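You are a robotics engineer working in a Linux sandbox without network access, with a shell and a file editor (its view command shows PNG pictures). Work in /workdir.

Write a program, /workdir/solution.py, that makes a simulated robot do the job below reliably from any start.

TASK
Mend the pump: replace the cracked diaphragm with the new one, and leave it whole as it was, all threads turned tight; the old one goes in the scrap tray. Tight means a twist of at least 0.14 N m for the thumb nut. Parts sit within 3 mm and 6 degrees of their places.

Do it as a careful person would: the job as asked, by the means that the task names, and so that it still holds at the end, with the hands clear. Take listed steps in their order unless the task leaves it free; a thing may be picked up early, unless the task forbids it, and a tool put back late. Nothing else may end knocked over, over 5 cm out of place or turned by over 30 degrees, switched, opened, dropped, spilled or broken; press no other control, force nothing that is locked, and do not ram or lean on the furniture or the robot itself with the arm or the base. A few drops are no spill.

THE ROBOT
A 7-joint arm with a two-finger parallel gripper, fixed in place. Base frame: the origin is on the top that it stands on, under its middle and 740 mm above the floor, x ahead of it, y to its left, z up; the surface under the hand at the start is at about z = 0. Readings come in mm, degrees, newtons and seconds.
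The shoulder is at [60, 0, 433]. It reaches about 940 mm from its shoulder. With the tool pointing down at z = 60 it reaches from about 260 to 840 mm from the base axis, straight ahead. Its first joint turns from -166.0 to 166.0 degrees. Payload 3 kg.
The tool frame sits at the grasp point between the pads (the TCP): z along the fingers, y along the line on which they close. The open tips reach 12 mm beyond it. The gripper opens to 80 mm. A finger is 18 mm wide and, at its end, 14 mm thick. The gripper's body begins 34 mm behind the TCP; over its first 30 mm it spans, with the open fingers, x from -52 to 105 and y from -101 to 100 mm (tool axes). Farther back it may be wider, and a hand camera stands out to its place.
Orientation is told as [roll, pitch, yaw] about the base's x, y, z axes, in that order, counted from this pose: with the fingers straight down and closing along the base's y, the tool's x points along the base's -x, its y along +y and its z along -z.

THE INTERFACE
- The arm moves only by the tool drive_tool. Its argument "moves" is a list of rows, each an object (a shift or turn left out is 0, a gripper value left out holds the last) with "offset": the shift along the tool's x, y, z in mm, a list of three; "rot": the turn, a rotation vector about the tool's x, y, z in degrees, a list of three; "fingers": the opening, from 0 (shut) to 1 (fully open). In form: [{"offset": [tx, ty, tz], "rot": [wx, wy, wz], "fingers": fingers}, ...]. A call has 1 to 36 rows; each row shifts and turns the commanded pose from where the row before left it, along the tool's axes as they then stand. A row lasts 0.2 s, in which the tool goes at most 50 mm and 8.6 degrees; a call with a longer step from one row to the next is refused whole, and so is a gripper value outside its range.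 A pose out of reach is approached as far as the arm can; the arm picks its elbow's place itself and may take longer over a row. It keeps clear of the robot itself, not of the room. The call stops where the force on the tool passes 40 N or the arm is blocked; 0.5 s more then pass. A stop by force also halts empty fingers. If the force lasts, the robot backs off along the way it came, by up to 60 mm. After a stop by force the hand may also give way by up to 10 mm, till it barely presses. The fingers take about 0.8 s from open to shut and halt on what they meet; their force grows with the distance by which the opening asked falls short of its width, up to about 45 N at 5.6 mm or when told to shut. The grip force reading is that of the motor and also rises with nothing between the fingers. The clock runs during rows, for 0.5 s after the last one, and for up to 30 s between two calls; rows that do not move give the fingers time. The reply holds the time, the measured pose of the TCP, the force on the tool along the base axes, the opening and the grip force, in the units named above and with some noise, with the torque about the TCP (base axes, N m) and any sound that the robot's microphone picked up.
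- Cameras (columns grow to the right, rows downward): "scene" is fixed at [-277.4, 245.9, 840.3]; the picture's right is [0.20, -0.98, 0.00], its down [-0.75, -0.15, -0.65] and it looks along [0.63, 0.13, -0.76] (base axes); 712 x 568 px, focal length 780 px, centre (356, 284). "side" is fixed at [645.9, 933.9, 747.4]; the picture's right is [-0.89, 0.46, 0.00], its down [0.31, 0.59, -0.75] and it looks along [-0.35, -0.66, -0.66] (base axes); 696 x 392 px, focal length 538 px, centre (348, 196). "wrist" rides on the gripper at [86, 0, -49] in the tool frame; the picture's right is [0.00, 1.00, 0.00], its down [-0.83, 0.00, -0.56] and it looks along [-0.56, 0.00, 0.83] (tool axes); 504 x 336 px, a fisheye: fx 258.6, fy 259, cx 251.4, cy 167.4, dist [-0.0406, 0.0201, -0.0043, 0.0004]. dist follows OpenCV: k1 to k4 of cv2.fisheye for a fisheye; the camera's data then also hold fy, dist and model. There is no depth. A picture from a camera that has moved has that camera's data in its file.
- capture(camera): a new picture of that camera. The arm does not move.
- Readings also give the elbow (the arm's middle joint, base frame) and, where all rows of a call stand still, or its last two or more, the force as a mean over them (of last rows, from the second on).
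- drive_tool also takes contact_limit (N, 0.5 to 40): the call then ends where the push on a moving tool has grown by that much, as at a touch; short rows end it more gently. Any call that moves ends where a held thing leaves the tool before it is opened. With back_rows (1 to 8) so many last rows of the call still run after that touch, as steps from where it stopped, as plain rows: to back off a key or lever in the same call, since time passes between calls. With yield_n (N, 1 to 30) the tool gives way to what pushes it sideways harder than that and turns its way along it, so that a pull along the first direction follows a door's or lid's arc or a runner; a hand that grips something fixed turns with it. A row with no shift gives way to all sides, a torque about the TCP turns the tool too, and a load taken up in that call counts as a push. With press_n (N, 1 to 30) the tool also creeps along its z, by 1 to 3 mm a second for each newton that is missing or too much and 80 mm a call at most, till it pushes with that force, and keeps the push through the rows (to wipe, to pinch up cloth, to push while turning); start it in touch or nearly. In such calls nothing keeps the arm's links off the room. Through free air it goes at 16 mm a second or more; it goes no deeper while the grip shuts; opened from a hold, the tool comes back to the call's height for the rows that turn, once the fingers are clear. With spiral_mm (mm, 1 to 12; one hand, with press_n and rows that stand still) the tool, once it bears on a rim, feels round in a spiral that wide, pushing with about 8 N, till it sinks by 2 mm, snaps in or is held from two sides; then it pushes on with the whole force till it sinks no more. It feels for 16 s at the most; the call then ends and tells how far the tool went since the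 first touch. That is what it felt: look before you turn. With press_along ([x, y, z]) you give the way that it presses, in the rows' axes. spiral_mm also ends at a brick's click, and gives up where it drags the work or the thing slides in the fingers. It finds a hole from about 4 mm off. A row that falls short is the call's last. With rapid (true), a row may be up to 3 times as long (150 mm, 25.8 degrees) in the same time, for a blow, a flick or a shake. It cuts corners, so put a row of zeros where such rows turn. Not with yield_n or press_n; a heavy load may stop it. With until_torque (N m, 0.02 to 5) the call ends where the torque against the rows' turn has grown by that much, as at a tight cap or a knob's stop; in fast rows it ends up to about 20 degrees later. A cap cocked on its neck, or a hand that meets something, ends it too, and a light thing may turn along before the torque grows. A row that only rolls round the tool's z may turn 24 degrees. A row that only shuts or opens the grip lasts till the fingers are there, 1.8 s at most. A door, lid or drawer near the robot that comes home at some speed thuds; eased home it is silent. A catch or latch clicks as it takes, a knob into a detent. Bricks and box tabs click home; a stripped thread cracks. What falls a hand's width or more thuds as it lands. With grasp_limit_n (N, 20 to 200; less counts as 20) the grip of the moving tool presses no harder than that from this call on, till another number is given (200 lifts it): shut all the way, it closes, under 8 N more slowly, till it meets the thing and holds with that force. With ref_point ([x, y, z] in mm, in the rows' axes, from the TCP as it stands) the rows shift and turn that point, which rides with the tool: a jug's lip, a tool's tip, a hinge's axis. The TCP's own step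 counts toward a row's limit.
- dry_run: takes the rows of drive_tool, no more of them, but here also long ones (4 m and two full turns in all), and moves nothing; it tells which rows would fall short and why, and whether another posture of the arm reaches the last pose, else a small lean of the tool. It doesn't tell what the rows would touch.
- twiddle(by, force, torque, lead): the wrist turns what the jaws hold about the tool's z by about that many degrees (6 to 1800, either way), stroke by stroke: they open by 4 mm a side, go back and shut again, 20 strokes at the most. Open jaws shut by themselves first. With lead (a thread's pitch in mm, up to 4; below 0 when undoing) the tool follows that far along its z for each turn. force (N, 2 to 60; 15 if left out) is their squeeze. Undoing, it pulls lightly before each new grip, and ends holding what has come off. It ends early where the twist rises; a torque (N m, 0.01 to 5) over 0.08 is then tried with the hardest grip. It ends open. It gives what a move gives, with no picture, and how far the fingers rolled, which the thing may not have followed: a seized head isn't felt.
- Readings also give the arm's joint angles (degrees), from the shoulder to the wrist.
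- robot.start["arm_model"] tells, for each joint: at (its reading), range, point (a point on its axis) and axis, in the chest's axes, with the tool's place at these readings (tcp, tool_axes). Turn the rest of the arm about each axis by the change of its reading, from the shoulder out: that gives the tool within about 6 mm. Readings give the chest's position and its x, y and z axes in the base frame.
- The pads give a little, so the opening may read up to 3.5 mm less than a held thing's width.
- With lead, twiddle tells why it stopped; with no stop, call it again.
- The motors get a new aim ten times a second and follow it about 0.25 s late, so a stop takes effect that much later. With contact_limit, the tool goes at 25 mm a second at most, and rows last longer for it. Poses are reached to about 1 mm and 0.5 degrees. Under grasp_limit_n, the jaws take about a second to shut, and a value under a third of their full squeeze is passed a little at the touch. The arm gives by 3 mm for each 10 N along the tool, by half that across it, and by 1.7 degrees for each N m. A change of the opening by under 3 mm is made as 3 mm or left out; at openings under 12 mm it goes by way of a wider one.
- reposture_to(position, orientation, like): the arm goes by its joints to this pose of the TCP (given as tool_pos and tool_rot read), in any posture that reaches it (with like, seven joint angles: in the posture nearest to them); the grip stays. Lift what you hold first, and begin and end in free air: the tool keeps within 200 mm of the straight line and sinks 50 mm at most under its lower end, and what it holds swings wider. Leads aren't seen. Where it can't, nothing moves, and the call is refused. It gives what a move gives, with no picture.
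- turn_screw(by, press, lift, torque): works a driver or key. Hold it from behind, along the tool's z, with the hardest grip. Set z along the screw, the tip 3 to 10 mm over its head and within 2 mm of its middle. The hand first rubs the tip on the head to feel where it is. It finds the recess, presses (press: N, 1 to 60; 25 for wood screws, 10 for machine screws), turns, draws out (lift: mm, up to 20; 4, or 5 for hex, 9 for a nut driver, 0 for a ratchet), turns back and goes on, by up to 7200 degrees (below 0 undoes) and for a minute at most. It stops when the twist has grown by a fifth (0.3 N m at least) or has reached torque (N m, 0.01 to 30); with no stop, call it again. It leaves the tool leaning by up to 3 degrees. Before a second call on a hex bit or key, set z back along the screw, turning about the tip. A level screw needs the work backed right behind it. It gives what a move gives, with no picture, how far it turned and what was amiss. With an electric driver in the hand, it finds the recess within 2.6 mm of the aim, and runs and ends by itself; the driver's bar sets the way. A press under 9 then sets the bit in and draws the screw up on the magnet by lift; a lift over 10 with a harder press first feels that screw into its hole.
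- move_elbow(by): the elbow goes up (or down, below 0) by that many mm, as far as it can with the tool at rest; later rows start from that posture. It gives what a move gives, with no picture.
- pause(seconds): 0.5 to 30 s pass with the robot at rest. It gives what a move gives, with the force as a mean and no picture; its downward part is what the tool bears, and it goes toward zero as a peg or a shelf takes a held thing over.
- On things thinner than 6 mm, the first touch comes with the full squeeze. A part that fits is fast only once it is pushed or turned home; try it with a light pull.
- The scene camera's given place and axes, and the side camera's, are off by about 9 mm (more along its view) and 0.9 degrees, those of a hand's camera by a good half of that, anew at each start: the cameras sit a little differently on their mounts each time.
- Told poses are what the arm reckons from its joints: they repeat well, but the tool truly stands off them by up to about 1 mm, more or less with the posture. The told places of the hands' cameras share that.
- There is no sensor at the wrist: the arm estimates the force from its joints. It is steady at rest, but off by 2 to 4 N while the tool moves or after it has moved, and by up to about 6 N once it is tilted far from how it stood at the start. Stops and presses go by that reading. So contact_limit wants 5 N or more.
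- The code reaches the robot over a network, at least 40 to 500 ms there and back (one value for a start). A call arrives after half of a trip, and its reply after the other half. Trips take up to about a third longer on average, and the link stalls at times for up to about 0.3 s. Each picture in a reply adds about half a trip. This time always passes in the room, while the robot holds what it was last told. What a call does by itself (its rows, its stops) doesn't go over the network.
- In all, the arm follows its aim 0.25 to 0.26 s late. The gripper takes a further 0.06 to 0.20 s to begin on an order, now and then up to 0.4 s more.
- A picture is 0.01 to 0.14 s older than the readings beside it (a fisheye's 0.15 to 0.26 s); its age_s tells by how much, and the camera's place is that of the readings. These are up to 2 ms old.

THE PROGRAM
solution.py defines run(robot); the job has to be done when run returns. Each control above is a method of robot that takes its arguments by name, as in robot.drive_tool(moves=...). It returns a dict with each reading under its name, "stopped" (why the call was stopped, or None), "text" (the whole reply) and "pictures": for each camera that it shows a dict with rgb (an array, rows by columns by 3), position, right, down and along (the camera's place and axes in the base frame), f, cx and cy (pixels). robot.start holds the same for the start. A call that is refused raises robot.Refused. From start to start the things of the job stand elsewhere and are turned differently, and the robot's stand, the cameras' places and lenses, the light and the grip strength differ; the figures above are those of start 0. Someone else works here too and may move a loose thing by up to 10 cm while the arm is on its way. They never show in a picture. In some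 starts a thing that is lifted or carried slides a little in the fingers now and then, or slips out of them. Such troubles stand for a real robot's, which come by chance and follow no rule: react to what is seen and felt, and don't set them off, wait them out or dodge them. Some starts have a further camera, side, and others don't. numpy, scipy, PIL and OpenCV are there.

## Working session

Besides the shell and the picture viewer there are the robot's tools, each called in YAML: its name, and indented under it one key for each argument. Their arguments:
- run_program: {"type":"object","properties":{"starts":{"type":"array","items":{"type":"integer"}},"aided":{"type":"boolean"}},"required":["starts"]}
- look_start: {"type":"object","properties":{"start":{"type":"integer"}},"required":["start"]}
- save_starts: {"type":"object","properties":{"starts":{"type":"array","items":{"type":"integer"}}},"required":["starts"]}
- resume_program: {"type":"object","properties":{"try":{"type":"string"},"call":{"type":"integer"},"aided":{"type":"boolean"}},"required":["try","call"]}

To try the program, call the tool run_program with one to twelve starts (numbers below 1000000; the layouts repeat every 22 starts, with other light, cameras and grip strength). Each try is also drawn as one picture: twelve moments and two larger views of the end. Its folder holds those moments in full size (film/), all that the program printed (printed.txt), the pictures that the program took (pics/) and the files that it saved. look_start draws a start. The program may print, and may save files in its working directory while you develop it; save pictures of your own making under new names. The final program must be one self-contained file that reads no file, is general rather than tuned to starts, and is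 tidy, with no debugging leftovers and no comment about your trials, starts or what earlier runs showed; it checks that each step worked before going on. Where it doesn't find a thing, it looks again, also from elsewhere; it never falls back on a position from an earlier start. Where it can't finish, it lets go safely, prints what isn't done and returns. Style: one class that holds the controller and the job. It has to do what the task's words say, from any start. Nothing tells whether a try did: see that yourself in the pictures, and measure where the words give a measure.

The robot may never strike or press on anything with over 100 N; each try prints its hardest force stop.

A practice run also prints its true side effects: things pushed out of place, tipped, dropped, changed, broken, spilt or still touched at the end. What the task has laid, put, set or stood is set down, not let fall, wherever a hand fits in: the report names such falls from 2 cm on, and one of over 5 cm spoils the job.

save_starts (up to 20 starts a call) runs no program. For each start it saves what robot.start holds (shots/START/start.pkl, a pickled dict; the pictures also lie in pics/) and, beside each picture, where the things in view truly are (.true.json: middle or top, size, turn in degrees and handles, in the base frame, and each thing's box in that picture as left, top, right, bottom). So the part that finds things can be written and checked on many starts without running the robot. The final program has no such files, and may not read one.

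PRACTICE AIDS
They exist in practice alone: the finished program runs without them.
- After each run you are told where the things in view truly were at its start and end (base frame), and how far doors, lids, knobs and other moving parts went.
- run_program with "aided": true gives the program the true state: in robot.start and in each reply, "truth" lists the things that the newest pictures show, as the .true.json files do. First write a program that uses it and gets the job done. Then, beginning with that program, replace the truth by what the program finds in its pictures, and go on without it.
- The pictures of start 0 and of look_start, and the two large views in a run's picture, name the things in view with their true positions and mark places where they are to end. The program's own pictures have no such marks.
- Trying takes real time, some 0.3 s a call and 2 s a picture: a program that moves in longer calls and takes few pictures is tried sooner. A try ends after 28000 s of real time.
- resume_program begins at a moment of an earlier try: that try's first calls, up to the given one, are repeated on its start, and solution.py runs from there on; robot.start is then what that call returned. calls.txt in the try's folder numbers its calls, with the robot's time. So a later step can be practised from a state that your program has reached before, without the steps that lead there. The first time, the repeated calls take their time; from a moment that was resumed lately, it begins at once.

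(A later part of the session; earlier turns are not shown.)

```bash
cd /workdir; cat dev/sight.py dev/motion.py
```

```text
# ---------------------------------------------------------------- finding solids in pictures

ON_A_TOP = (30, 30, 0, 0, 0, 30)
LOOSE = (10, 10, 4, 6, 6, 10)
ADRIFT = (15, 15, 15, 20, 20, 20)
STAND_REACH = 290.0


def blobs(view, paint, known=()):
    """The middle pixel and the width in pixels of each patch of a paint that known bodies do not account for."""
    colour = cv2.GaussianBlur(view.colour, (0, 0), 0.8)
    if paint == 'black':
        mask = (colour[..., 0] < -0.23) & (np.abs(colour[..., 1:]).max(2) < 0.12)
    else:
        hue, wanted = colour[..., 1:], np.array(COLOURS[paint][1:])
        strength = np.linalg.norm(hue, axis=2)
        mask = (strength > 0.6 * np.linalg.norm(wanted)) & (hue @ unit(wanted) > 0.975 * strength)
        mask &= (strength < 1.35 * np.linalg.norm(wanted)) & (colour[..., 0] > -0.6)
    if known and mask.any():
        scene, explained = joined([*known, *view.hand]), np.zeros_like(mask)
        piece = cast(scene, view.pose[:3, 3], sight_lines(view, np.argwhere(mask)[:, ::-1]))[1]
        explained[mask] = (piece >= 0) & np.isin(scene.paint[piece], [PAINTS.index(paint), PAINTS.index('hand')])
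        mask &= ~ndimage.binary_dilation(explained, iterations=3)
    mask = cv2.morphologyEx(mask.astype(np.uint8), cv2.MORPH_CLOSE, np.ones((3, 3), np.uint8))
    _, _, stats, middles = cv2.connectedComponentsWithStats(mask)
    return [(m, 2 * math.sqrt(area / math.pi)) for m, area in zip(middles[1:], stats[1:, cv2.CC_STAT_AREA]) if area >= 12]


def sized(view, place, pixels, across):
    """Tells whether a width in pixels is, at a place, within a range of mm."""
    return across[0] < pixels * np.linalg.norm(place - view.pose[:3, 3]) / view.focal[0] < across[1]


def patches(view, paint, z, across, known=()):
    """Where patches of a paint and of a size lie, if they are at a height."""
    places = [(on_plane(view, pixel, z), width) for pixel, width in blobs(view, paint, known)]
    return [place for place, width in places if sized(view, place, width, across)]


def crossings(views, paint, across, known):
    """The points where two views' lines of sight to patches of a paint and of a size meet."""
    eyes, found = [view.pose[:3, 3] for view in views], []
    for pair in itertools.product(*(blobs(view, paint, known) for view in views)):
        a, b = (sight_lines(view, pixel) for view, (pixel, _) in zip(views, pair))
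        far = np.linalg.lstsq(np.stack([a, -b], 1), eyes[1] - eyes[0], rcond=None)[0]
        p, q = eyes[0] + far[0] * a, eyes[1] + far[1] * b
        if (math.dist(p, q) < across[1] / 4 and -10 < p[2] < 175
                and all(sized(view, p, width, (0.7 * across[0], across[1])) for view, (_, width) in zip(views, pair))):
            found.append((p + q) / 2)
    return found


def best_shift(view, edges, reach):
    """The shift in pixels that lays the edges best on the picture, and how well."""
    if len(edges.pixel) < 12:
        return np.zeros(2), 0.0
    if not hasattr(view, 'slope'):
        view.slope = np.stack(np.gradient(cv2.GaussianBlur(view.colour, (0, 0), 1.6), axis=(1, 0)), 2)
    few = slice(None, None, len(edges.pixel) // 160 + 1)
    steps = np.arange(-reach, reach + 1, 2)
    shifts = np.stack(np.meshgrid(steps, steps), -1).reshape(-1, 2)
    at = np.clip(np.rint(edges.pixel[few]).astype(int)[:, None] + shifts, 0, np.array(view.colour.shape[1::-1]) - 1)
    wanted = edges.change[few] / (edges.change[few] ** 2).sum(1, keepdims=True)
    match = np.einsum('nsjk,nj,nk->ns', view.slope[at[..., 1], at[..., 0]], edges.normal[few], wanted, optimize=True)
    score = np.clip(match / 0.12, -0.5, 1).mean(0)
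    return shifts[score.argmax()], score.max()


def trace(view, edges, reach, shift=(0, 0)):
    """For each edge: the pixel along its normal where the picture shows its change of colour, and how clearly."""
    steps = np.arange(-reach - 3, reach + 3.1, 0.5)
    colours = sample(view.colour, (edges.pixel + shift)[:, None] + steps[:, None] * edges.normal[:, None])
    signal = np.einsum('nsk,nk->ns', colours, edges.change / (edges.change ** 2).sum(1, keepdims=True))
    rise = 6.0 * ndimage.gaussian_filter1d(signal, 1.6, axis=1, order=1, mode='nearest')
    peak = 6 + (np.sqrt(np.maximum(rise, 0)) * (1 - 0.3 * (steps / reach) ** 2))[:, 6:-6].argmax(1)
    before, at, after = (rise[np.arange(len(peak)), peak + k] for k in (-1, 0, 1))
    fine = np.clip(0.5 * (before - after) / np.minimum(before - 2 * at + after, -1e-6), -1, 1)
    return edges.pixel + shift + (steps[peak] + 0.5 * fine)[:, None] * edges.normal, np.clip(2.5 * at - 0.25, 0, 1)


def fit(views, body, pose, around=(), freedom=ON_A_TOP, reaches=(5, 3, 2), mount_freedom=(0,) * 6, roam=0):
    """Fits a body's pose, and on request the camera's mount, to the edges in views.

    The freedoms are the likely shifts and turns in mm and degrees. The score is the share of edges that are borne out;
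    the weight also counts how many they are.
    """
    sigma = np.array([*freedom, *mount_freedom], float)
    free = np.flatnonzero(sigma)

    def unpack(values):
        x = np.zeros(12)
        x[free] = values
        moved = frame(turn=x[3:6]) @ pose
        moved[:3, 3] = pose[:3, 3] + x[:3]
        return moved, frame(x[6:9], x[9:])

    def gaps(values):
        moved, mount = unpack(values)
        return np.concatenate([((to_pixels(view, apply(inverse(view.pose @ mount) @ moved, edges.point)) - target)
                                * edges.normal).sum(1) for view, edges, target, _ in traces])

    values, score = np.zeros(len(free)), 0.0
    for reach in reaches:
        moved, mount = unpack(values)
        traces = []
        for view in views:
            edges = visible_edges(Record(**{**vars(view), 'pose': view.pose @ mount}), body, moved, around)
            shift = best_shift(view, edges, roam)[0] if roam else (0, 0)
            traces.append((view, edges, *trace(view, edges, reach, shift)))
        clear, roam = np.concatenate([t[3] for t in traces]), 0
        if len(clear) < 15:
            return Record(pose=moved, mount=mount, score=0.0, weight=0.0)
        values = least_squares(lambda v: np.concatenate([clear * gaps(v), v / sigma[free]]), values, loss='cauchy',
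                               f_scale=0.25 * reach, x_scale=sigma[free], max_nfev=12).x
        score = float(np.mean(clear * (np.abs(gaps(values)) < 1.5)))
    moved, mount = unpack(values)
    return Record(pose=moved, mount=mount, score=score, weight=max(0.0, score - 0.4) * len(clear))


def best_of(fits):
    return max(fits, key=lambda found: found.weight, default=Record(pose=None, score=0.0, weight=0.0))


def search(views, body, guesses, around=(), roam=14, freedom=ON_A_TOP):
    """The best fit of a body in one or two views, starting from rough guesses of its pose."""
    ranked = []
    for pose in guesses:
        merit, moves, place = 0.0, [], pose[:3, 3]
        for view in views:
            edges = visible_edges(view, body, pose, around)
            shift, score = best_shift(view, edges, roam)
            merit += score * len(edges.pixel) ** 0.4
            if score > 0:
                moves.append(on_plane(view, project(view, place) + shift, place[2]) - place)
        if merit > 0.5:
            ranked.append((merit, shifted(pose, np.mean(moves, 0))))
    ranked.sort(key=lambda entry: -entry[0])
    return best_of(fit(views, body, pose, around, freedom, roam=6 * (len(views) - 1)) for _, pose in ranked[:4 * len(views)])


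def pump_in(view):
    """The best fit of the whole pump in a view, found by its triangle of brass nuts."""
    guesses, side = [], STUD_CIRCLE * math.sqrt(3)
    for a, b in itertools.permutations(patches(view, 'brass', 139, (14, 48)), 2):
        if abs(np.linalg.norm(b - a) - side) < 12:
            middle = (a + b) / 2 + polar(STUD_CIRCLE / 2, bearing(b - a) + 90, -139)
            guesses += [level(middle, bearing(b - a) + turn) for turn in (0, 120, 240)]
    return search([view], PUMP, guesses, roam=8)


def bench_colours(view, points, around):
    """The colours at points of the bench, and which of the points the view shows."""
    eye = view.pose[:3, 3]
    flat = points.reshape(-1, 3)
    pixels = project(view, flat)
    shown = np.all((pixels > 2) & (pixels < 2 * view.centre - 2), axis=1)
    shown &= np.linalg.norm((pixels - view.centre) / view.focal, axis=1) < 1.0
    shown[shown] = cast(joined([*around, *view.hand]), eye, unit(flat[shown] - eye))[1] < 0
    return sample(view.colour, pixels).reshape(points.shape), shown.reshape(points.shape[:-1])


def free_bench(views, centre, around):
    """For each degree round a centre: how far plain bench goes, and how far off something tall and unknown stands."""
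    cell, extent = 4.0, 440.0
    steps = np.arange(-extent, extent + 1, cell)
    points = centre + np.stack([*np.meshgrid(steps, steps), np.zeros((len(steps),) * 2)], -1)
    seen, plain, coloured = (np.zeros(points.shape[:2], bool) for _ in range(3))
    for view in views:
        colour, shown = bench_colours(view, points, around)
        shown = ndimage.binary_erosion(shown, iterations=3)
        rough = np.linalg.norm(np.gradient(cv2.GaussianBlur(colour, (0, 0), 0.8), axis=(0, 1)), axis=(0, 3)) > 0.017
        hue = np.abs(colour[..., 1:]).max(2)
        seen |= shown
        plain |= shown & ~rough & (colour[..., 0] > -0.26) & (hue < 0.12)
        coloured |= shown & (hue > 0.14)
    for body, pose in around:
        shadow = 50 if body is TRAY else 28
        near = np.linalg.norm(points - pose[:3, 3] * [1, 1, 0], axis=2) < 150
        seen[near] &= distances(joined([(body, pose)]), points[near] + UP) > shadow
    radii = np.arange(92.0, extent, cell / 2)
    rays = np.array([polar(1, a)[:2] for a in range(360)])[:, None] * radii[:, None]
    column, row = np.rint((rays + extent) / cell).astype(int).transpose(2, 0, 1)
    barred = (seen & ~plain)[row, column]
    first, each = np.where(barred.any(1), barred.argmax(1), len(radii) - 1), np.arange(360)
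    low = ndimage.binary_dilation(coloured, iterations=5)[row, column][each, first] | ~barred.any(1)
    low |= np.linalg.norm(centre[:2] + rays[each, first], axis=1) < STAND_REACH
    return [ndimage.median_filter(limit, 9, mode='wrap') for limit in (radii[first], np.where(low, 1e3, radii[first]))]


def margin(limits, centre, points):
    """How far within such limits round a centre each point lies."""
    x, y = np.moveaxis(points[..., :2] - centre[:2], -1, 0)
    return limits[np.rint(np.degrees(np.arctan2(y, x))).astype(int) % 360] - np.hypot(x, y)


def resting_poses(item, place):
    """The ways in which a thing may lie on the bench with its middle over a place."""
    lies = [(0, item.repeat, 10)]
    if item.body is NUT:
        lies += [(68, 360, 20), (90, 360, 20), (180, 1, 10)]
    return [rested(item.body, level(place, yaw) @ frame(turn=(tip, 0, 0)) @ frame(-item.height / 2 * UP), 0)
            for tip, repeat, step in lies for yaw in np.arange(0, repeat, step)]


def any_poses(item, middle):
    """The ways in which a part may have lodged with its middle at a point."""
    tips = (35, 68, 90, 125, 180) if item.body is NUT else (18, 38, 60)
    turns = [(0, 0, 0)] + [polar(tip, way) for tip in tips for way in range(0, 360, 45)]
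    return [frame(middle, turn) @ level(-item.height / 2 * UP, spin) for turn in turns for spin in np.arange(0, item.repeat, 20)]


def squared(item, pose):
    """A found pose, freed of a slight tilt and counted in the way round that is nearest to the thing's last."""
    if tilt_of(pose) < 4:
        pose = level(pose[:3, 3], yaw_of(pose))
    if item.pose is None:
        return pose
    return pose @ frame(turn=item.repeat * round(wrap(yaw_of(item.pose) - yaw_of(pose)) / item.repeat) * UP)


def correction(item, pose, seen):
    """The shift and the turn about the vertical that bring a thing's pose to where it is seen."""
    if item.body is not NUT:
        spin = wrap(yaw_of(seen) - yaw_of(pose))
    else:
        spin = wrap(bearing(seen[:3, 2]) - bearing(pose[:3, 2])) if 30 < tilt_of(pose) < 150 else 0.0
    before, after = (apply(p, (NUT_HEAD if item.body is NUT else item.height / 2) * UP) for p in (pose, seen))
    if abs(after[2] - before[2]) < 1.5:
        after[2] = before[2]
    return level(after, spin) @ frame(-before)


# ---------------------------------------------------------------- ways for the hand

SHOULDER = np.array([60.0, 0.0, 433.0])
CRUISE, LOFTY = 190.0, 380.0
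WRIST_MIDDLE, WRIST_SPAN = -45.0, 136.0


def azimuth(place):
    return bearing(place[:2] - SHOULDER[:2])


def easy_yaw(place):
    """The tool's yaw that puts the last joint in the middle of its range."""
    return azimuth(place) - WRIST_MIDDLE


def wrist_strain(pose):
    return wrap(yaw_of(pose) - easy_yaw(pose[:3, 3]))


def wrist_offset(pose):
    """How far out from the shoulder the wrist is, and how far above it."""
    wrist = apply(pose, (0, 0, -210)) - SHOULDER
    return math.hypot(*wrist[:2]) - 88, wrist[2]


def wrist_place(pose):
    """About where the forearm joins the wrist."""
    hub, axis = apply(pose, (0, 0, -210)), pose[:3, 2]
    inward = SHOULDER + 250 * UP - hub
    return hub + 88 * unit(inward - (inward @ axis) * axis)


def raised(pose, z):
    """The pose at another height, drawn away from the base as far as the folded elbow needs."""
    pose = shifted(pose, (z - pose[2, 3]) * UP)
    out, up = wrist_offset(pose)
    return shifted(pose, polar(max(0.0, math.sqrt(max(0.0, 205 ** 2 - up ** 2)) - out), azimuth(pose[:3, 3])))


def way_down(pose):
    return [raised(pose, z) for z in (CRUISE, 150, 110, 70) if z > pose[2, 3] + 5] + [pose]


def backed(tool, by):
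    return tool @ frame(-by * UP)


def rows_along(poses, strain, step, swing=8.4):
    """Rows that lead through the poses, turning the way that keeps the last joint in its range."""
    rows, last = [], poses[0]
    strains = [strain + wrap(wrist_strain(last) - strain)] + [wrist_strain(pose) for pose in poses[1:]]
    for start, goal, turn in zip(poses, poses[1:], np.diff(strains)):
        turn += wrap(azimuth(goal[:3, 3]) - azimuth(start[:3, 3]))
        rest, way = turn_between(frame(turn=turn * UP) @ start, goal), goal[:3, 3] - start[:3, 3]
        count = max(1, math.ceil(max(np.linalg.norm(way) / step, (abs(turn) + np.linalg.norm(rest)) / swing)))
        for share in np.arange(1, count + 1) / count:
            pose = frame(turn=share * turn * UP) @ start @ frame(turn=share * rest)
            pose[:3, 3] = start[:3, 3] + share * way
            rows.append({'offset': (inverse(last) @ pose)[:3, 3].tolist(), 'rot': turn_between(last, pose).tolist()})
            last = pose
    return rows


def roll(by, lead=0.0):
    """Rows that roll the tool round its z, following a thread's lead."""
    count = max(1, math.ceil(abs(by) / 24))
    return [{'rot': [0, 0, by / count], 'offset': [0, 0, lead * by / count / 360]}] * count
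```

```bash
cd /workdir; sed -n 1,400p dev/job.py
```

```text
# ---------------------------------------------------------------- the job

STUD_TIP, NUT_SEAT, NUT_START, TRAY_FLOOR = 125.0, 118.0, 122.6, 4.0
WALL_SLANT = 0.35
TURNING_HEIGHT, STROKE, PITCH, STROKES = 147.3, 264.0, 0.8, 8
TIGHT, TIGHT_ENOUGH = 0.23, 0.17
LIKELY, TRIES = 0.5, 12


class PumpRepair:
    """Takes the pump apart, swaps its diaphragm and builds it up again."""

    def __init__(self, robot):
        self.robot = robot
        self.read(robot.start)
        self.aim, self.mount = self.tool, np.eye(4)
        self.pump = self.ground = self.walls = None
        self.held = self.grip = None
        self.taken_spots = []
        self.nuts = [thing('thumb nut', NUT, 'brass', 26, (14, 48), repeat=1.0, width=24.0, opening=42.0, grip=26.0,
                           elbow_room=32.0, seat=NUT_SEAT, sure=0.88) for _ in LUGS]
        self.head = thing('pump head', HEAD, 'black', 23, (35, 95), repeat=360.0, grip=13.5, seat=109.0)
        self.valve = thing('valve plate', VALVE, 'orange', 16.5, (18, 60), seat=92.0)
        self.old = thing('cracked diaphragm', OLD, 'brown', 12, (35, 90), seat=80.0)
        self.new = thing('new diaphragm', NEW, 'blue', 12, (35, 90), seat=80.0)
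        self.tray = thing('scrap tray', TRAY, 'yellow', 28, (70, 230), repeat=180.0)
        self.things = [*self.nuts, self.head, self.valve, self.old, self.new, self.tray]

    # ------------------------------------------------------------ the arm

    def read(self, reply):
        self.reply = reply
        self.tool = frame(reply['tool_pos'])
        self.tool[:3, :3] = Rotation.from_euler('xyz', reply['tool_rot'], degrees=True).as_matrix() @ FINGERS_DOWN
        self.lift_force, self.width = reply['ft_force'][2], reply['gripper_width']
        self.joints = reply['joint angles']

    def drive(self, rows, trust=0.5, **options):
        """Runs rows and tells whether the tool arrived; trust is how far the reading corrects the reckoned aim."""
        for first in range(0, len(rows), 36):
            batch = rows[first:first + 36]
            self.read(self.robot.drive_tool(moves=batch, **options))
            for row in batch:
                self.aim = self.aim @ frame(row.get('offset', (0, 0, 0)), row.get('rot', (0, 0, 0)))
            miss, twist = (inverse(self.aim) @ self.tool)[:3, 3], turn_between(self.aim, self.tool)
            if self.reply['stopped'] or np.linalg.norm(miss) > 6 or np.linalg.norm(twist) > 4:
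                self.aim = self.tool
                return False
            self.aim = self.aim @ frame(trust * miss, trust * twist)
        return True

    def rows_to(self, poses, step=45.0, swing=8.4):
        return rows_along([self.aim, *poses], WRIST_MIDDLE - self.joints[6], step, swing)

    def move(self, *poses, step=45.0, **options):
        return self.drive(self.rows_to(poses, step) + [{}], **options)

    def feel(self, pose, force, step=4.0):
        """Moves slowly until the tool touches something; tells whether it got all the way without."""
        return self.drive(self.rows_to([pose], step), trust=0.0, contact_limit=force)

    def fingers(self, opening):
        self.drive([{'fingers': opening / 80}], trust=0.0)

    def way_to(self, pose):
        above = [] if self.aim[2, 3] > CRUISE - 6 else way_down(self.aim)[-2::-1]
        return above + way_down(pose)

    def reachable(self, pose):
        return 'fall short' not in self.robot.dry_run(moves=self.rows_to(self.way_to(pose), 150, 40))['text']

    def rise(self):
        if self.aim[2, 3] < CRUISE - 6:
            self.move(*way_down(self.aim)[-2::-1])

    def unwind(self):
        """Goes up high and puts the elbow back over the line from the shoulder to the tool."""
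        self.rise()
        place = (self.pump if self.pump is not None else self.aim)[:3, 3] * [1, 1, 0] + LOFTY * UP
        self.move(shifted(self.aim, place - self.aim[:3, 3]))
        like = [azimuth(place), 0, 0, self.joints[3], 0, self.joints[5], WRIST_MIDDLE]
        try:
            self.read(self.robot.reposture_to(position=place.tolist(), orientation=[0, 0, wrap(easy_yaw(place))], like=like))
            self.aim = self.tool
        except self.robot.Refused:
            pass

    def travel(self, pose):
        """Goes up, across and down to a pose; tells whether the hand got there with what it held."""
        if abs(self.joints[2]) > 100 and math.dist(pose[:2, 3], SHOULDER[:2]) > 300 and self.aim[2, 3] > CRUISE - 6:
            self.unwind()
        for _ in range(2):
            arrived = self.move(*self.way_to(pose))
            if self.dropped():
                return False
            if arrived:
                return True
            if not self.reply['stopped']:
                self.unwind()
        return False

    def dropped(self):
        """Tells whether the held part has left the fingers, and notes about where it fell."""
        if self.held is None or self.width > 8:
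            return False
        fallen = self.tool @ self.grip
        self.held.pose, self.held.astray = level(fallen[:3, 3] * [1, 1, 0], yaw_of(fallen)), True
        self.held = None
        self.rise()
        return True

    # ------------------------------------------------------------ seeing

    def look(self):
        view = make_view(self.robot.capture(camera='wrist')['pictures']['wrist'])
        view.pose = view.pose @ self.mount
        view.hand = [(hand(self.width), self.tool)]
        return view

    def scene(self, *but):
        """All that is known to stand on the bench, and what is in the hand."""
        placed = [(item.body, self.tool @ self.grip if item is self.held else item.pose)
                  for item in self.things if item.pose is not None and not any(item is other for other in but)]
        return [(MOTOR, self.pump), *placed]

    def look_round(self, place, z):
        """Three views from over a place, a third of a turn apart."""
        self.travel(hand_at((*place[:2], z), easy_yaw(place) - 120))
        views = [self.look()]
        for _ in range(2):
            self.drive(roll(-120) + [{}])
            views.append(self.look())
        return views

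    def pump_sightings(self):
        """Views in which to seek the pump: those at hand, then new ones from along the bench."""
        yield [make_view(picture) for picture in self.robot.start['pictures'].values()]
        yield [make_view(self.robot.capture(camera=name)['pictures'][name]) for name in self.robot.start['pictures']]
        for swing in (0, -40, 40, -80):
            yield self.look_round(SHOULDER + polar(430, azimuth(self.robot.start['tool_pos']) + swing), LOFTY)

    def find_pump(self):
        """Finds the pump and, by it, how the hand's camera truly sits; gives the views from high over it."""
        for views in self.pump_sightings():
            rough = best_of(map(pump_in, views))
            if rough.score < LIKELY:
                continue
            high = self.look_round(rough.pose[:3, 3], LOFTY)
            rough = best_of(map(pump_in, high))
            if rough.score < 0.8 * LIKELY:
                continue
            place, near = rough.pose[:3, 3], []
            for k in range(3):
                self.travel(hand_at(place + polar(35, 120 * k, CRUISE), easy_yaw(place) + 120 - 120 * k))
                near.append(self.look())
            found = max((fit(high + near, PUMP, rough.pose @ frame(turn=turn * UP), reaches=(8, 5, 3, 2), roam=16,
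                             mount_freedom=(6, 6, 10, 1, 1, 1)) for turn in (0, 120, 240)), key=lambda f: f.score)
            if found.score > 0.62:
                self.pump, self.mount = found.pose, found.mount
                for view in high:
                    view.pose = view.pose @ self.mount
                return high
        raise RuntimeError('the pump is not to be found')

    def survey(self):
        """Learns where the pump, the loose things and the free bench are."""
        views = self.find_pump()
        for part in (self.head, self.valve, self.old):
            part.pose = shifted(self.pump, part.seat * UP)
        for nut, lug in zip(self.nuts, LUGS):
            nut.pose = self.pump @ frame(polar(STUD_CIRCLE, lug, NUT_SEAT))
        for item in (self.new, self.tray):
            found = best_of(self.recognise([view], item) for view in views)
            item.pose = found.pose if found.score > LIKELY else None
        self.ground, self.walls = free_bench(views, self.pump[:3, 3], self.scene())

    def candidates(self, views, item):
        """Points of the bench where views show an unexplained patch of the thing's paint."""
        places, centre = [], self.pump[:3, 3]
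        for view in views:
            for place in patches(view, item.paint, item.height / 2, item.across, self.scene(item)):
                in_bounds = math.dist(place, centre) < 600 and (self.ground is None or margin(self.ground, centre, place) > -70)
                if in_bounds and all(math.dist(place[:2], other[:2]) > 15 for other in places):
                    places.append(place * [1, 1, 0])
        return places

    def on_pump(self, item):
        return item.pose is not None and item.pose[2, 3] > 60 and math.dist(item.pose[:2, 3], self.pump[:2, 3]) < 65

    def taken(self, item, pose):
        """Tells whether a nut is taken for another one."""
        return pose is not None and item.body is NUT and any(
            nut is not item and math.dist(apply(nut.pose, NUT_HEAD * UP), apply(pose, NUT_HEAD * UP)) < 15 for nut in self.nuts)

    def stud_poses(self, part):
        """The ways in which a part may hang or sit on the studs."""
        if part.body is NUT:
            poses = [self.pump @ frame(polar(STUD_CIRCLE, lug, NUT_START)) for lug in LUGS]
            return [pose for pose in poses if not self.taken(part, pose)]
        return [self.pump @ level(z * UP, turn) for z in np.arange(part.seat, STUD_TIP + 3, 4)
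                for turn in np.arange(0, part.repeat, 60)]

    def recognise(self, views, item):
        """The best fit of a thing in views: where it was, on the studs, or wherever its paint shows."""
        around, fits = self.scene(item), []
        if item.pose is not None:
            fits.append(search(views, item.body, [item.pose], around, roam=8))
        for place in self.candidates(views, item):
            fits.append(search(views, item.body, resting_poses(item, place), around, roam=30 if item is self.tray else 14))
        if item.seat is not None and len(views) == 2:
            fits.append(search(views, item.body, self.stud_poses(item), around, roam=4, freedom=LOOSE))
            if best_of(fits).score < item.sure:
                for middle in crossings(views, item.paint, item.across, around)[:4]:
                    fits.append(search(views, item.body, any_poses(item, middle), around, roam=10, freedom=ADRIFT))
                    fits[-1].weight *= 0.8
        return best_of(found for found in fits if not self.taken(item, found.pose))

    def views_over(self, place):
        """Takes two views of a place, one by one, from the travelling height and not across the pump."""
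        out, from_pump = math.dist(place[:2], SHOULDER[:2]), place[:2] - self.pump[:2, 3]
        stand = SHOULDER * [1, 1, 0] + polar(np.clip(out, 300, 740), azimuth(place), CRUISE)
        yaw = yaw_of(self.aim)
        if out > 740 or out < 280:
            yaw = azimuth(place) + 180 * (out > 740)
        elif 25 < np.linalg.norm(from_pump) < 140:
            yaw = bearing(from_pump) + 180
        strain = np.clip(wrap(yaw - easy_yaw(stand)), -WRIST_SPAN, WRIST_SPAN)
        self.travel(hand_at(stand, easy_yaw(stand) + strain))
        yield self.look()
        self.drive(roll(math.copysign(80, strain)) + [{}])
        yield self.look()

    def places_to_try(self, item):
        """Where to look for a thing: where it was, at the pump, then at whatever views from high up show of its paint."""
        if item.pose is not None:
            yield item.pose[:3, 3]
            yield self.pump[:3, 3]
        for x, y in ((0, 0), (0, -130), (230, -60), (-230, -60)):
            stand = apply(self.pump, (x, y, 0))
            if 280 < math.dist(stand[:2], SHOULDER[:2]) < 740:
                places = self.candidates(self.look_round(stand, LOFTY), item)
                yield from [place for place in sorted(places, key=lambda p: math.dist(p, stand))
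                            if margin(self.walls, self.pump[:3, 3], place) > 0][:5]

    def locate(self, item):
        """Finds where a thing lies now, and gives the views that showed it."""
        for place in self.places_to_try(item):
            for _ in range(3):
                taking = self.views_over(place)
                views = [next(taking)]
                known = item.pose is not None and not item.astray
                found = search(views, item.body, [item.pose] if known else [], self.scene(item), roam=8)
                if found.score < item.sure:
                    views.append(next(taking))
                    found = self.recognise(views, item)
                if found.score < LIKELY:
                    break
                if math.dist(found.pose[:2, 3], place[:2]) < 45:
                    item.pose, item.astray = squared(item, found.pose), False
                    return views
                place, item.astray = found.pose[:3, 3], True
        raise RuntimeError(f'the {item.name} is not to be found')

    def measure_grip(self):
        """Looks at how the held part sits in the fingers; tells whether it could be made out."""
        view, part = self.look(), self.held
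        around, best = self.scene(part), Record(score=0.0)
        for slide, tip in itertools.product((0, 4, 8), (0, 12, -12, 26, -26)):
            guess = self.tool @ frame(slide * UP, (0, tip, 0)) @ self.grip
            found = fit([view], part.body, guess, around, (2, 2, 3, 4, 4, 4), (6, 4, 2, 2), roam=6)
            best = found if found.score > best.score + 0.03 else best
            if best.score > (0.85 if part.body is NUT else 0.62):
                break
        if best.score > LIKELY:
            self.grip = inverse(self.tool) @ best.pose
        return best.score > LIKELY

    # ------------------------------------------------------------ planning

    def room(self, poses, opening, but=None):
        """How near the hand comes to anything in these poses of the tool."""
        body, centre, placed = hand(round(opening)), self.pump[:3, 3], self.scene(but, self.held)
        things, marks = joined(placed), np.concatenate([apply(pose, skeleton(other)) for other, pose in placed])
        points = skeleton(body)
        tips = points[:, 2] > -1
        least = np.inf
        for tool in poses:
            at, wrist = apply(tool, points), wrist_place(tool)[None]
            least = min(least, (at[:, 2] + 3 * tips).min(), distances(things, at[tips]).min(),
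                        distances(body, apply(inverse(tool), marks)).min(), distances(things, wrist)[0] - 70,
                        (margin(self.walls, centre, at) + WALL_SLANT * at[:, 2]).min(),
                        margin(self.walls, centre, wrist)[0] + WALL_SLANT * wrist[0, 2] - 60)
            if least < 0:
                break
        return least

    def room_to_lay(self, tool):
        return self.room([raised(tool, tool[2, 3] + rise) for rise in (0, 20, 45, 90, 150)], self.width + 10)

    def nut_grips(self, nut):
        """Grips on a nut with their openings and costs; the best leave it least to turn before it stands."""
        axis, points = nut.pose[:3, 2], apply(nut.pose, skeleton(NUT))
        for turn, lean in itertools.product(range(0, 360, 15), (0, 12, -12, 24, -24, 35, 45)):
            tool = backed(hand_at(apply(nut.pose, NUT_HEAD * UP), bearing(axis) + turn, lean), nut.grip - NUT_HEAD)
            across = apply(inverse(tool), points)[:, 1]
            tool = tool @ frame((0, (across.max() + across.min()) / 2, 0))
            lowest = apply(tool, [(9, 0, 12), (-9, 0, 12)])[:, 2].min()
            x, y, z = axis @ tool[:3, :3]
            needed = math.degrees(math.atan2(x, -z))
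            cost = 90 * abs(y) + 0.3 * abs(needed) + 0.3 * abs(lean) + max(0, needed - 50, -28 - needed)
            yield shifted(tool, max(0, points[:, 2].min() + 1.5 - lowest) * UP), np.ptp(across) + 12, cost

    def plate_grips(self, part):
        """Grips across the body of a lugged part, between its lugs and off the head's ports."""
        for turn, lean in itertools.product(range(30, 390, 60), (0,) if self.on_pump(part) else (0, 10, -10, 20, -20, 30)):
            if part is not self.head or turn % 180 != 90:
                tool = part.pose @ hand_at((part.grip + 9 * abs(math.sin(math.radians(lean)))) * UP, turn, lean)
                awkward = abs(wrist_strain(self.seating(part, inverse(tool) @ part.pose))) > WRIST_SPAN
                yield tool, part.opening, 0.7 * abs(lean) + 3 * (turn % 120 != 30) + 30 * awkward

    def best_grip(self, part):
        """The tool's pose and opening for taking a part, clear of its neighbours."""
        grips = self.nut_grips(part) if part.body is NUT else self.plate_grips(part)
        grips = sorted(((cost + abs(wrist_strain(tool)) / 40, tool, opening) for tool, opening, cost in grips
                        if abs(wrist_strain(tool)) < WRIST_SPAN + 14), key=lambda grip: grip[0])
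        best = None
        for cost, tool, opening in grips:
            if best is not None and cost - 10 >= best[0]:
                break
            hover = backed(tool, 45)
            poses = [backed(tool, by) for by in (0, 12, 26, 45)] + [raised(hover, hover[2, 3] + rise) for rise in (40, 100)]
            room = self.room(poses, opening, part)
            cost -= min(room, 10)
            if room > 0.5 and (best is None or cost < best[0] - 0.5) and self.reachable(tool):
                best = cost, tool, opening
        if best is None:
            raise RuntimeError(f'the {part.name} lies where the hand cannot take it')
        return best[1:]

    def seating(self, part, grip):
        """The tool's pose that seats a part so held: as it was, or for the new one as is easiest on the wrist."""
        turns = (0, 120, 240) if part is self.new else (0,)
        return min((self.pump @ level(part.seat * UP, turn) @ inverse(grip) for turn in turns),
                   key=lambda pose: abs(wrist_strain(pose)))

    def free_spots(self, part):
        """Places of the bench where a part can be stood and taken up again, nearest to the pump first."""
        centre = self.pump[:3, 3]
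        ring = np.array([polar(1, a) for a in range(0, 360, 15)])
        others = [(item.pose[:3, 3], item.elbow_room) for item in self.things
                  if item.pose is not None and item is not part and item is not self.tray] + self.taken_spots
        tray = None if self.tray.pose is None else joined([(TRAY, self.tray.pose)])
        for squeeze in (0, 20, 35):
            for radius, angle in itertools.product(range(165 - squeeze, 400, 15), range(0, 360, 5)):
                spot = centre + polar(radius, azimuth(centre) + angle)
                if (310 < math.dist(spot[:2], SHOULDER[:2]) < 710 + squeeze
                        and all(math.dist(spot[:2], place[:2]) > part.elbow_room + room - squeeze / 2 for place, room in others)
                        and margin(self.ground, centre, spot + (part.elbow_room + 5 - squeeze / 3) * ring).min() > 0
                        and margin(self.walls, centre, spot + (105 - squeeze) * ring).min() > 0
                        and (tray is None or distances(tray, spot[None] + UP)[0] > part.elbow_room + 25 - squeeze / 2)):
                    yield spot

    def lowered(self, tool, top):
        """The tool's pose, at the height where the held part rests on a top."""
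        return rested(self.held.body, tool @ self.grip, top) @ inverse(self.grip)

    def stances(self):
        """Leans of the tool for standing the held part on the bench: as upright as the bench allows, then less."""
        axis = self.grip[:3, 2]
        about, points = unit(np.cross(axis, -UP)), skeleton(hand(round(self.width)))
        for lean in np.arange(min(angle_between(axis, -UP), 60), -3, -2):
            tool = self.lowered(hand_at((0, 0, 0), 0) @ frame(turn=lean * about), 0)
            if (apply(tool, points)[:, 2] + 3 * (points[:, 2] > -1)).min() > 2.5:
                break
        return [frame(turn=share * lean * about) for share in ((1, 0.8, 0.4, 0) if lean > 6 else (1,))]

    def standing(self):
        """A free spot of the bench, and the pose of the tool that stands the held part on it."""
        spots = list(itertools.islice(self.free_spots(self.held), 120))
        for stance in self.stances():
            for spot in spots[:10] + spots[10::4]:
                for strain in (0, -45, 45, -90, 90, -135, 135):
                    tool = hand_at(spot, easy_yaw(spot) + strain) @ stance
                    tool = self.lowered(shifted(tool, (spot - (tool @ self.grip)[:3, 3]) * [1, 1, 0]), 0)
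                    if self.room_to_lay(tool) > 2 and self.reachable(tool):
                        return spot, tool
        raise RuntimeError(f'there is no room to put the {self.held.name} down')

    def scrapping(self):
        """Poses of the tool that lay the held part in the tray, the plainest first."""
        options, points = [], apply(self.grip, skeleton(self.held.body))
        for x, y, lean, strain in itertools.product(range(-40, 41, 10), range(-20, 21, 10), (0, 12, -12, 24, -24, 32), range(-135, 136, 15)):
            place = apply(self.tray.pose, (x, y, 0))
            tool = frame(place, polar(lean, azimuth(place) + 90)) @ hand_at((0, 0, 0), easy_yaw(place) + strain)
            inside = np.abs(apply(inverse(self.tray.pose) @ tool, points)[:, :2]).max(0)
            tool = shifted(tool, (TRAY_FLOOR - apply(tool, points)[:, 2].min()) * UP)
            stretch = math.hypot(*wrist_offset(tool))
            if inside[0] < 68 and inside[1] < 58 and stretch < 708:
                options.append((abs(lean) + math.hypot(x, y) / 5 + abs(strain) / 30 + max(0, 330 - stretch) / 3, tool))
        return [tool for _, tool in sorted(options, key=lambda option: option[0])]
```

```bash
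cd /workdir; sed -n 400,760p dev/job.py; cat dev/dbg.py
```

```text
        return [tool for _, tool in sorted(options, key=lambda option: option[0])]

    # ------------------------------------------------------------ handling

    def pick(self, part, far_views):
        """Takes a located part and lifts it clear; tells whether it is in the hand."""
        tool, opening = self.best_grip(part)
        part.astray = True
        self.fingers(opening)
        if not self.travel(backed(tool, 45)):
            return False
        view, around = self.look(), self.scene(part)
        found = fit([*far_views, view], part.body, part.pose, around, LOOSE)
        if (fit([view], part.body, found.pose, around, (0.5,) * 6, (2,)).score < LIKELY
                or angle_between(found.pose[:3, 2], part.pose[:3, 2]) > 15):
            return False
        mend = correction(part, part.pose, found.pose)
        tool, part.pose = mend @ tool, mend @ part.pose
        self.move(backed(tool, 28), step=15)
        self.feel(tool, 10, step=5)
        if math.dist(self.tool[:3, 3], tool[:3, 3]) < 3:
            self.fingers(0)
            if 9 < self.width < 35 if part.body is NUT else abs(self.width - part.width) < 4:
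                self.held, self.grip = part, inverse(self.tool) @ part.pose
                return self.lift_off()
            self.fingers(opening)
        self.move(backed(self.aim, 45), step=10)
        return False

    def lift_off(self):
        """Draws the held part back until it is clear of the studs or of what it lay among."""
        bottom = (self.aim @ self.grip)[2, 3]
        way = 35.0 if tilt_of(self.aim) < 172 else max(12.0, STUD_TIP + 6 - bottom if bottom > 60 else 0)
        free = self.feel(backed(self.aim, way), 25, step=5)
        if self.dropped():
            return False
        if not free:
            self.let_go()
        return free

    def let_go(self):
        part = self.held
        part.pose, part.astray, self.held = self.tool @ self.grip, True, None
        self.fingers(self.width + 10)
        self.move(shifted(self.aim, 16 * UP), step=8)
        self.rise()

    def set_down(self, tool, top):
        """Lowers the held part onto a top at a pose of the tool and lets go; tells whether it did."""
        if not self.travel(raised(tool, tool[2, 3] + 32)):
            return False
        self.measure_grip()
        tool = self.lowered(tool, top)
        self.move(shifted(tool, 14 * UP), step=10)
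        if not self.dropped():
            self.feel(shifted(tool, -6 * UP), 6, step=3)
        if self.held is None or self.dropped() or self.tool[2, 3] > tool[2, 3] + 9:
            return False
        part = self.held
        self.let_go()
        part.pose, part.astray = level((*part.pose[:2, 3], top), yaw_of(part.pose)), tilt_of(part.pose) > 8
        return True

    def park(self):
        """Stands the held part on a spot of the bench that is seen to be free."""
        self.measure_grip()
        while self.held is not None:
            part, (spot, tool) = self.held, self.standing()
            if self.travel(raised(tool, CRUISE)):
                disc = spot + np.array([polar(r * part.elbow_room, a) for r in (0.2, 0.45, 0.7, 0.9) for a in range(0, 360, 15)])
                colour, shown = bench_colours(self.look(), disc, self.scene())
                if np.sum(shown & ((colour[:, 0] < -0.3) | (np.abs(colour[:, 1:]).max(1) > 0.2))) < 3:
                    self.set_down(tool, 0)
            if self.held is not None:
                self.taken_spots.append((spot, 25.0))

    def scrap(self):
        """Lays the held part in the tray."""
        self.locate(self.tray)
        if self.held is None:
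            return
        self.measure_grip()
        roomy = (tool for tool in self.scrapping() if self.room_to_lay(tool) > 2)
        tool = next((tool for tool in itertools.islice(roomy, 150) if self.reachable(tool)), None)
        if tool is None:
            raise RuntimeError('the hand does not reach into the scrap tray')
        self.set_down(tool, TRAY_FLOOR)

    def thread_on(self):
        """Puts the held part over the studs and down on its seat; a poor grip is first mended on the bench."""
        part = self.held
        clear = STUD_TIP + 7 - part.seat

        def seated():
            return self.seating(part, self.grip)

        if not self.measure_grip() or tilt_of(seated()) < 176 or abs(wrist_strain(seated())) > WRIST_SPAN + 14:
            return self.park()
        if not self.travel(shifted(seated(), (clear + 10) * UP)):
            return None
        for x, y, turn in ((0, 0, 0), (0, 0, 0), (1.2, 0, 0), (-1.2, 0, 0), (0, 1.2, 0), (0, -1.2, 0), (0, 0, 1.6), (0, 0, -1.6)):
            if not self.measure_grip() or self.room([seated()], self.width + 10) < 0.3:
                break
            tool = self.pump @ level((x, y, 0), turn) @ inverse(self.pump) @ seated()
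            for above in (clear + 2, clear - 3):
                self.move(shifted(tool, above * UP), step=4, trust=0.7)
            if self.dropped():
                return None
            if self.feel(shifted(tool, (clear - 14) * UP), 8, step=1.5):
                self.feel(shifted(tool, -5 * UP), 12)
            if self.dropped():
                return None
            if self.tool[2, 3] < tool[2, 3] + 2.2:
                self.let_go()
                part.astray = False
                return None
            self.feel(shifted(self.aim, (tool[2, 3] + clear + 4 - self.aim[2, 3]) * UP), 25)
            if self.dropped():
                return None
        return self.park()

    def bring(self, part, put, there):
        """Takes a part and puts it somewhere, over again until it is seen to be there."""
        for _ in range(TRIES):
            if self.held is None:
                views = self.locate(part)
                if there(part):
                    return
                if not self.pick(part, views):
                    continue
            put()
        raise RuntimeError(f'the {part.name} would not go to its place')

    def parked(self, part):
        return part.pose[2, 3] < 30 and math.dist(part.pose[:2, 3], self.pump[:2, 3]) > 100

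    def in_tray(self, part):
        if self.on_pump(part):
            return False
        self.locate(self.tray)
        x, y, z = apply(inverse(self.tray.pose) @ part.pose, part.height / 2 * UP)
        return abs(x) < 55 and abs(y) < 45 and z < 16

    def close_views(self, z):
        """Two views of the pump's top from close by."""
        place = self.pump[:3, 3]
        self.travel(hand_at(place + z * UP, easy_yaw(place) - 60))
        first = self.look()
        self.drive(roll(-120) + [{}])
        return [first, self.look()]

    def at_home(self, part, home, views):
        """Tells whether views show a part at a pose."""
        found = fit(views, part.body, part.pose, self.scene(part), LOOSE)
        off = inverse(home) @ found.pose
        good = (found.score > LIKELY and np.linalg.norm(off[:3, 3]) < 2.5 and tilt_of(off) < 6
                and abs(wrap(yaw_of(off), part.repeat)) < 4)
        part.pose = home if good else found.pose
        return good

    def seated(self, part):
        return self.on_pump(part) and self.at_home(part, shifted(self.pump, part.seat * UP), self.close_views(165))

    # ------------------------------------------------------------ the nuts

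    def over_stud(self, lug, strain, z=TURNING_HEIGHT):
        stud = apply(self.pump, polar(STUD_CIRCLE, lug, z))
        return hand_at(stud, easy_yaw(stud) + strain)

    def straddle(self, pose):
        """Lowers the open fingers round a nut on its stud."""
        self.fingers(34)
        if not (self.travel(shifted(pose, 16 * UP)) and self.feel(pose, 10)):
            raise RuntimeError('the fingers do not get round a thumb nut')

    def regrip(self, start):
        """Opens and rolls the fingers back to a stroke's beginning."""
        self.drive([{'fingers': 34 / 80}] + roll(wrist_strain(self.aim) - wrist_strain(start)))
        self.move(start)

    def strokes(self, lug, way, count):
        """Turns a nut on (way 1) or off (way -1) stroke by stroke, and ends open at a stroke's beginning."""
        start = self.over_stud(lug, way * STROKE / 2)
        stroke = [{'fingers': 0}] + roll(way * STROKE, PITCH) + [{}, {'fingers': 34 / 80}] + roll(-way * STROKE)
        for _ in range(count):
            if not self.drive(self.rows_to([start]) + stroke):
                self.straddle(start)
        self.move(start)

    def pull_test(self):
        """Pulls lightly at the held nut; tells whether the thread holds the hand back."""
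        self.drive([{'offset': [0, 0, -2]}], trust=0.0)
        before = self.tool[2, 3]
        self.drive([{'offset': [0, 0, -1.5]}] * 2 + [{}], trust=0.0)
        return self.tool[2, 3] - before < 1.7

    def release_nut(self, lug, way):
        """Eases the pull on a nut, opens, and goes back to a stroke's beginning."""
        self.drive([{'offset': [0, 0, 2]}] * 2, trust=0.0)
        self.regrip(self.over_stud(lug, way * STROKE / 2))

    def hold_nut(self, nut):
        """Notes that the fingers hold a nut that stood loose on its stud."""
        self.held, self.grip = nut, frame((TURNING_HEIGHT - NUT_START) * UP, (0, 180, 0))

    def unscrew(self, nut, lug):
        """Turns a nut off its stud and stands it on the bench."""
        self.straddle(self.over_stud(lug, -STROKE / 2))
        self.strokes(lug, -1, STROKES)
        for _ in range(TRIES):
            self.drive([{'fingers': 0}] + roll(-STROKE, PITCH), trust=0.0)
            if not self.pull_test():
                break
            self.release_nut(lug, -1)
        else:
            raise RuntimeError('a thumb nut does not come off')
        self.hold_nut(nut)
        self.lift_off()
        self.bring(nut, self.park, self.parked)

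    def catch(self, lug):
        """Gives the held nut its first turn on a stud; tells whether the thread has caught it."""
        self.drive([{'offset': [0, 0, 0.7]}] + roll(STROKE, PITCH), trust=0.0)
        if self.dropped():
            return False
        if self.pull_test():
            self.held.pose, self.held = self.pump @ frame(polar(STUD_CIRCLE, lug, NUT_START)), None
            self.release_nut(lug, 1)
            return True
        self.feel(shifted(self.aim, 8 * UP), 15)
        self.dropped()
        return False

    def start_nut(self, lug):
        """Sets the held nut on its stud and starts it; a poor grip is first mended on the bench."""
        start = self.over_stud(lug, STROKE / 2, STUD_TIP + 16 + self.held.grip)
        for x, y in ((0, 0), (0, 0), (1.3, 0), (-1.3, 0), (0, 1.3), (0, -1.3)):
            if tilt_of(start @ self.grip) > 10:
                break
            if not self.travel(start):
                return False
            if not self.measure_grip() or tilt_of(start @ self.grip) > 6 or math.hypot(*self.grip[:2, 3]) > 2.8:
                break
            stud = apply(self.pump, polar(STUD_CIRCLE, lug, NUT_START) + (x, y, 0))
            tool = shifted(start, stud - (start @ self.grip)[:3, 3])
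            if tool[2, 3] < TURNING_HEIGHT - 1.5:
                break
            for above in (12, 6):
                self.move(shifted(tool, above * UP), step=4, trust=0.7)
            if not self.dropped():
                self.feel(shifted(tool, -5 * UP), 6, step=1)
            if self.held is not None and not self.dropped() and self.catch(lug):
                return True
            if self.held is None:
                return False
        self.park()
        return False

    def on_stud(self, nut, lug):
        place = apply(inverse(self.pump) @ nut.pose, (0, 0, 0))
        return tilt_of(nut.pose) < 12 and math.dist(place[:2], polar(STUD_CIRCLE, lug)[:2]) < 5 and 112 < place[2] < 129

    def screw_on(self, nut, lug):
        """Fetches a nut and runs it down its stud."""
        for _ in range(TRIES):
            views = self.locate(nut) if self.held is None else None
            if self.held is None and self.on_stud(nut, lug):
                self.straddle(self.over_stud(lug, STROKE / 2))
                self.fingers(0)
                self.hold_nut(nut)
                caught = self.catch(lug)
            else:
                caught = (self.held is not None or self.pick(nut, views)) and self.start_nut(lug)
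            if caught:
                self.strokes(lug, 1, STROKES - 1)
                nut.pose = self.pump @ frame(polar(STUD_CIRCLE, lug, NUT_SEAT))
                return
        raise RuntimeError('a thumb nut does not catch on its stud')

    def tighten(self, lug):
        """Turns a nut on until it has twice running stood the twist that counts as tight; tells whether it did."""
        start, felt = self.over_stud(lug, STROKE / 2), 0
        self.straddle(start)
        for stroke in range(TRIES):
            self.fingers(0)
            gripped = abs(self.width - self.nuts[0].width) < 3
            self.drive([{'rot': [0, 0, 12]}] * int(STROKE / 12), trust=0.0, until_torque=TIGHT if stroke < 4 else TIGHT_ENOUGH)
            felt = felt + 1 if gripped and 'torque' in (self.reply['stopped'] or '') else 0
            if felt == 2:
                break
            self.regrip(start)
        self.fingers(34)
        return felt == 2

    # ------------------------------------------------------------ the steps in their order

    def take_apart(self):
        for nut, lug in zip(self.nuts, LUGS):
            self.unscrew(nut, lug)
        for part in (self.head, self.valve):
            self.bring(part, self.park, self.parked)

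    def scrap_old(self):
        self.bring(self.old, self.scrap, self.in_tray)

    def build_up(self):
        for part in (self.new, self.valve, self.head):
            self.bring(part, self.thread_on, self.seated)

    def fasten(self):
        loose = list(zip(self.nuts, LUGS))
        for again in range(3):
            for nut, lug in loose:
                if again:
                    self.unscrew(nut, lug)
                self.screw_on(nut, lug)
            tight = [self.tighten(lug) for _, lug in loose]
            views = self.close_views(CRUISE)
            loose = [(nut, lug) for (nut, lug), felt in zip(loose, tight)
                     if not (felt and self.at_home(nut, self.pump @ frame(polar(STUD_CIRCLE, lug, NUT_SEAT)), views))]
            if not loose:
                return
        raise RuntimeError('a thumb nut does not come tight')

    def withdraw(self):
        """Puts down whatever is held and takes the hand clear."""
        try:
            for _ in range(3):
                if self.held is not None:
                    self.park()
        except (RuntimeError, self.robot.Refused) as trouble:
            print(f'Could not put a part down: {trouble}')
        if self.held is None:
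            self.fingers(max(self.width, 40))
        self.rise()
        self.move(shifted(self.aim, max(0.0, 280 - self.aim[2, 3]) * UP))

    def work(self):
        steps = [('find the pump', self.survey), ('take the pump apart', self.take_apart),
                 ('lay the cracked diaphragm in the scrap tray', self.scrap_old),
                 ('fit the new diaphragm, the valve plate and the head', self.build_up),
                 ('turn the thumb nuts tight', self.fasten)]
        try:
            while steps:
                steps[0][1]()
                steps.pop(0)
            print('The pump is mended.')
        except (RuntimeError, self.robot.Refused) as trouble:
            print(f'Stopped: {trouble}. Not done: ' + '; '.join(name for name, _ in steps) + '.')
        self.withdraw()


import pickle, traceback, time
CLUMSY = 0.0
class Dbg(PumpRepair):
    def __init__(self, robot):
        self.logf = open('log.txt', 'w'); self.shots = []; self.depth = 0; self.drops = 0; self.rng = np.random.default_rng(int(np.asarray(robot.start['pictures']['wrist']['rgb'], float).sum()))
        super().__init__(robot)
    def log(self, *a):
        print(f"{self.reply['time']:.0f}", ' ' * self.depth + ' '.join(str(x) for x in a), file=self.logf, flush=True)
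    def look(self):
        c = self.robot.capture(camera='wrist'); p = c['pictures']['wrist']
        view = make_view(p); view.pose = view.pose @ self.mount; view.hand = [(hand(self.width), self.tool)]
        q = {k: v for k, v in p.items() if k != 'rgb'}; q['png'] = cv2.imencode('.png', np.asarray(p['rgb']))[1]
        self.shots.append(dict(tag=f"{self.reply['time']:.0f}s", pic=q, tool=self.tool, w=self.width, mount=self.mount, pump=self.pump, truth=c.get('truth'),
                               poses=[i.pose for i in self.things], held=self.held and [i is self.held for i in self.things].index(True), grip=self.grip, limits=self.ground is not None and (self.ground, self.walls)))
        view.n = len(self.shots) - 1
        return view
    def drive(self, rows, trust=0.5, **o):
        if CLUMSY and self.held is not None and not o and len(rows) > 4 and not any('fingers' in x for x in rows) and abs(rows[0].get('rot', [0, 0, 0])[2]) < 10 and self.rng.random() < CLUMSY and self.drops < 6:
            k = self.rng.integers(0, min(len(rows), 30) - 1); rows = [dict(x) for x in rows[:k + 3]] + [{}] * 2; rows[k]['fingers'] = (self.width + 8) / 80
            super().drive(rows, trust); super().drive([{'fingers': 0}]); self.log('CLUMSY', self.held.name, self.reply['tool_pos']); self.drops += 1
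            return False
        ok = super().drive(rows, trust, **o); r = self.reply
        why = (r['stopped'] or 'SHORT').replace('the force on the tool', 'F').replace('stopped in ', '')
        if not ok: self.log('!', r['tool_pos'], round(r['tool_rot'][2]), 'w', r['gripper_width'], 'q', round(r['joint angles'][2]), round(r['joint angles'][6]), why[:20] if 'changed' in why or 'torque' in why else why[:60])
        for k in r:
            if 'sound' in k or 'hear' in k or 'micro' in k: self.log('SOUND', r[k])
        return ok
def _d(x):
    if isinstance(x, np.ndarray) and x.shape == (4, 4): return f"({x[0,3]:.1f},{x[1,3]:.1f},{x[2,3]:.1f} y{yaw_of(x):.1f} t{min(tilt_of(x),180-tilt_of(x)) if tilt_of(x)>150 else tilt_of(x):.1f}{'v' if tilt_of(x)>150 else ''})"
    if isinstance(x, np.ndarray): return str(x.round().astype(int).tolist())
    if hasattr(x, 'name'): return x.name.split()[0]
    if hasattr(x, 'score'): return f"{x.score:.2f}{_d(x.pose)}"
    if isinstance(x, tuple): return ' '.join(map(_d, x))
    if isinstance(x, float): return f'{x:.0f}'
    if isinstance(x, list) and x and hasattr(x[0], 'colour'): return ''.join(map(_d, x))
    if hasattr(x, 'colour'): return f"#{getattr(x,'n','')}"
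    return '' if x is None or callable(x) or isinstance(x, list) else str(x)
def _wrap(name, top):
    f = getattr(PumpRepair, name)
    def g(self, *a, **k):
        if top: self.log(name, *map(_d, a)); self.depth += 1
        try: r = f(self, *a, **k)
        finally: self.depth -= top
        more = ''
        if name == 'measure_grip': more = f"#{len(self.shots)-1} {_d(self.grip)} w{self.width}"
        if name == 'pull_test': more = f"F {self.lift_force} z {self.tool[2,3]}"
        if name == 'survey': more = f"{_d(self.pump)} mount {self.mount[:3,3].round(1)}"
        if name == 'tighten': more = ' '
        if name == 'dropped' and not r: return r
        if name == 'locate': more = _d(a[0].pose)
        if name == 'at_home': more = _d(self.lastfit)
        if not top or more or r is False: self.log(name + '=', *([] if top else map(_d, a)), _d(r), more)
        return r
    setattr(Dbg, name, g)
for _n in 'survey unscrew bring pick park scrap thread_on screw_on start_nut tighten unwind set_down withdraw'.split(): _wrap(_n, 1)
for _n in 'locate recognise measure_grip best_grip at_home pull_test dropped'.split(): _wrap(_n, 0)
_fit = fit
def fit(*a, **k):
    Dbg.lastfit = _fit(*a, **k); return Dbg.lastfit
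def run(robot):
    job = Dbg(robot)
    try: job.work()
    except Exception: traceback.print_exc(file=job.logf); print(traceback.format_exc()[-300:])
    finally: job.logf.flush(); pickle.dump(job.shots, open('shots.pkl', 'wb'))
```

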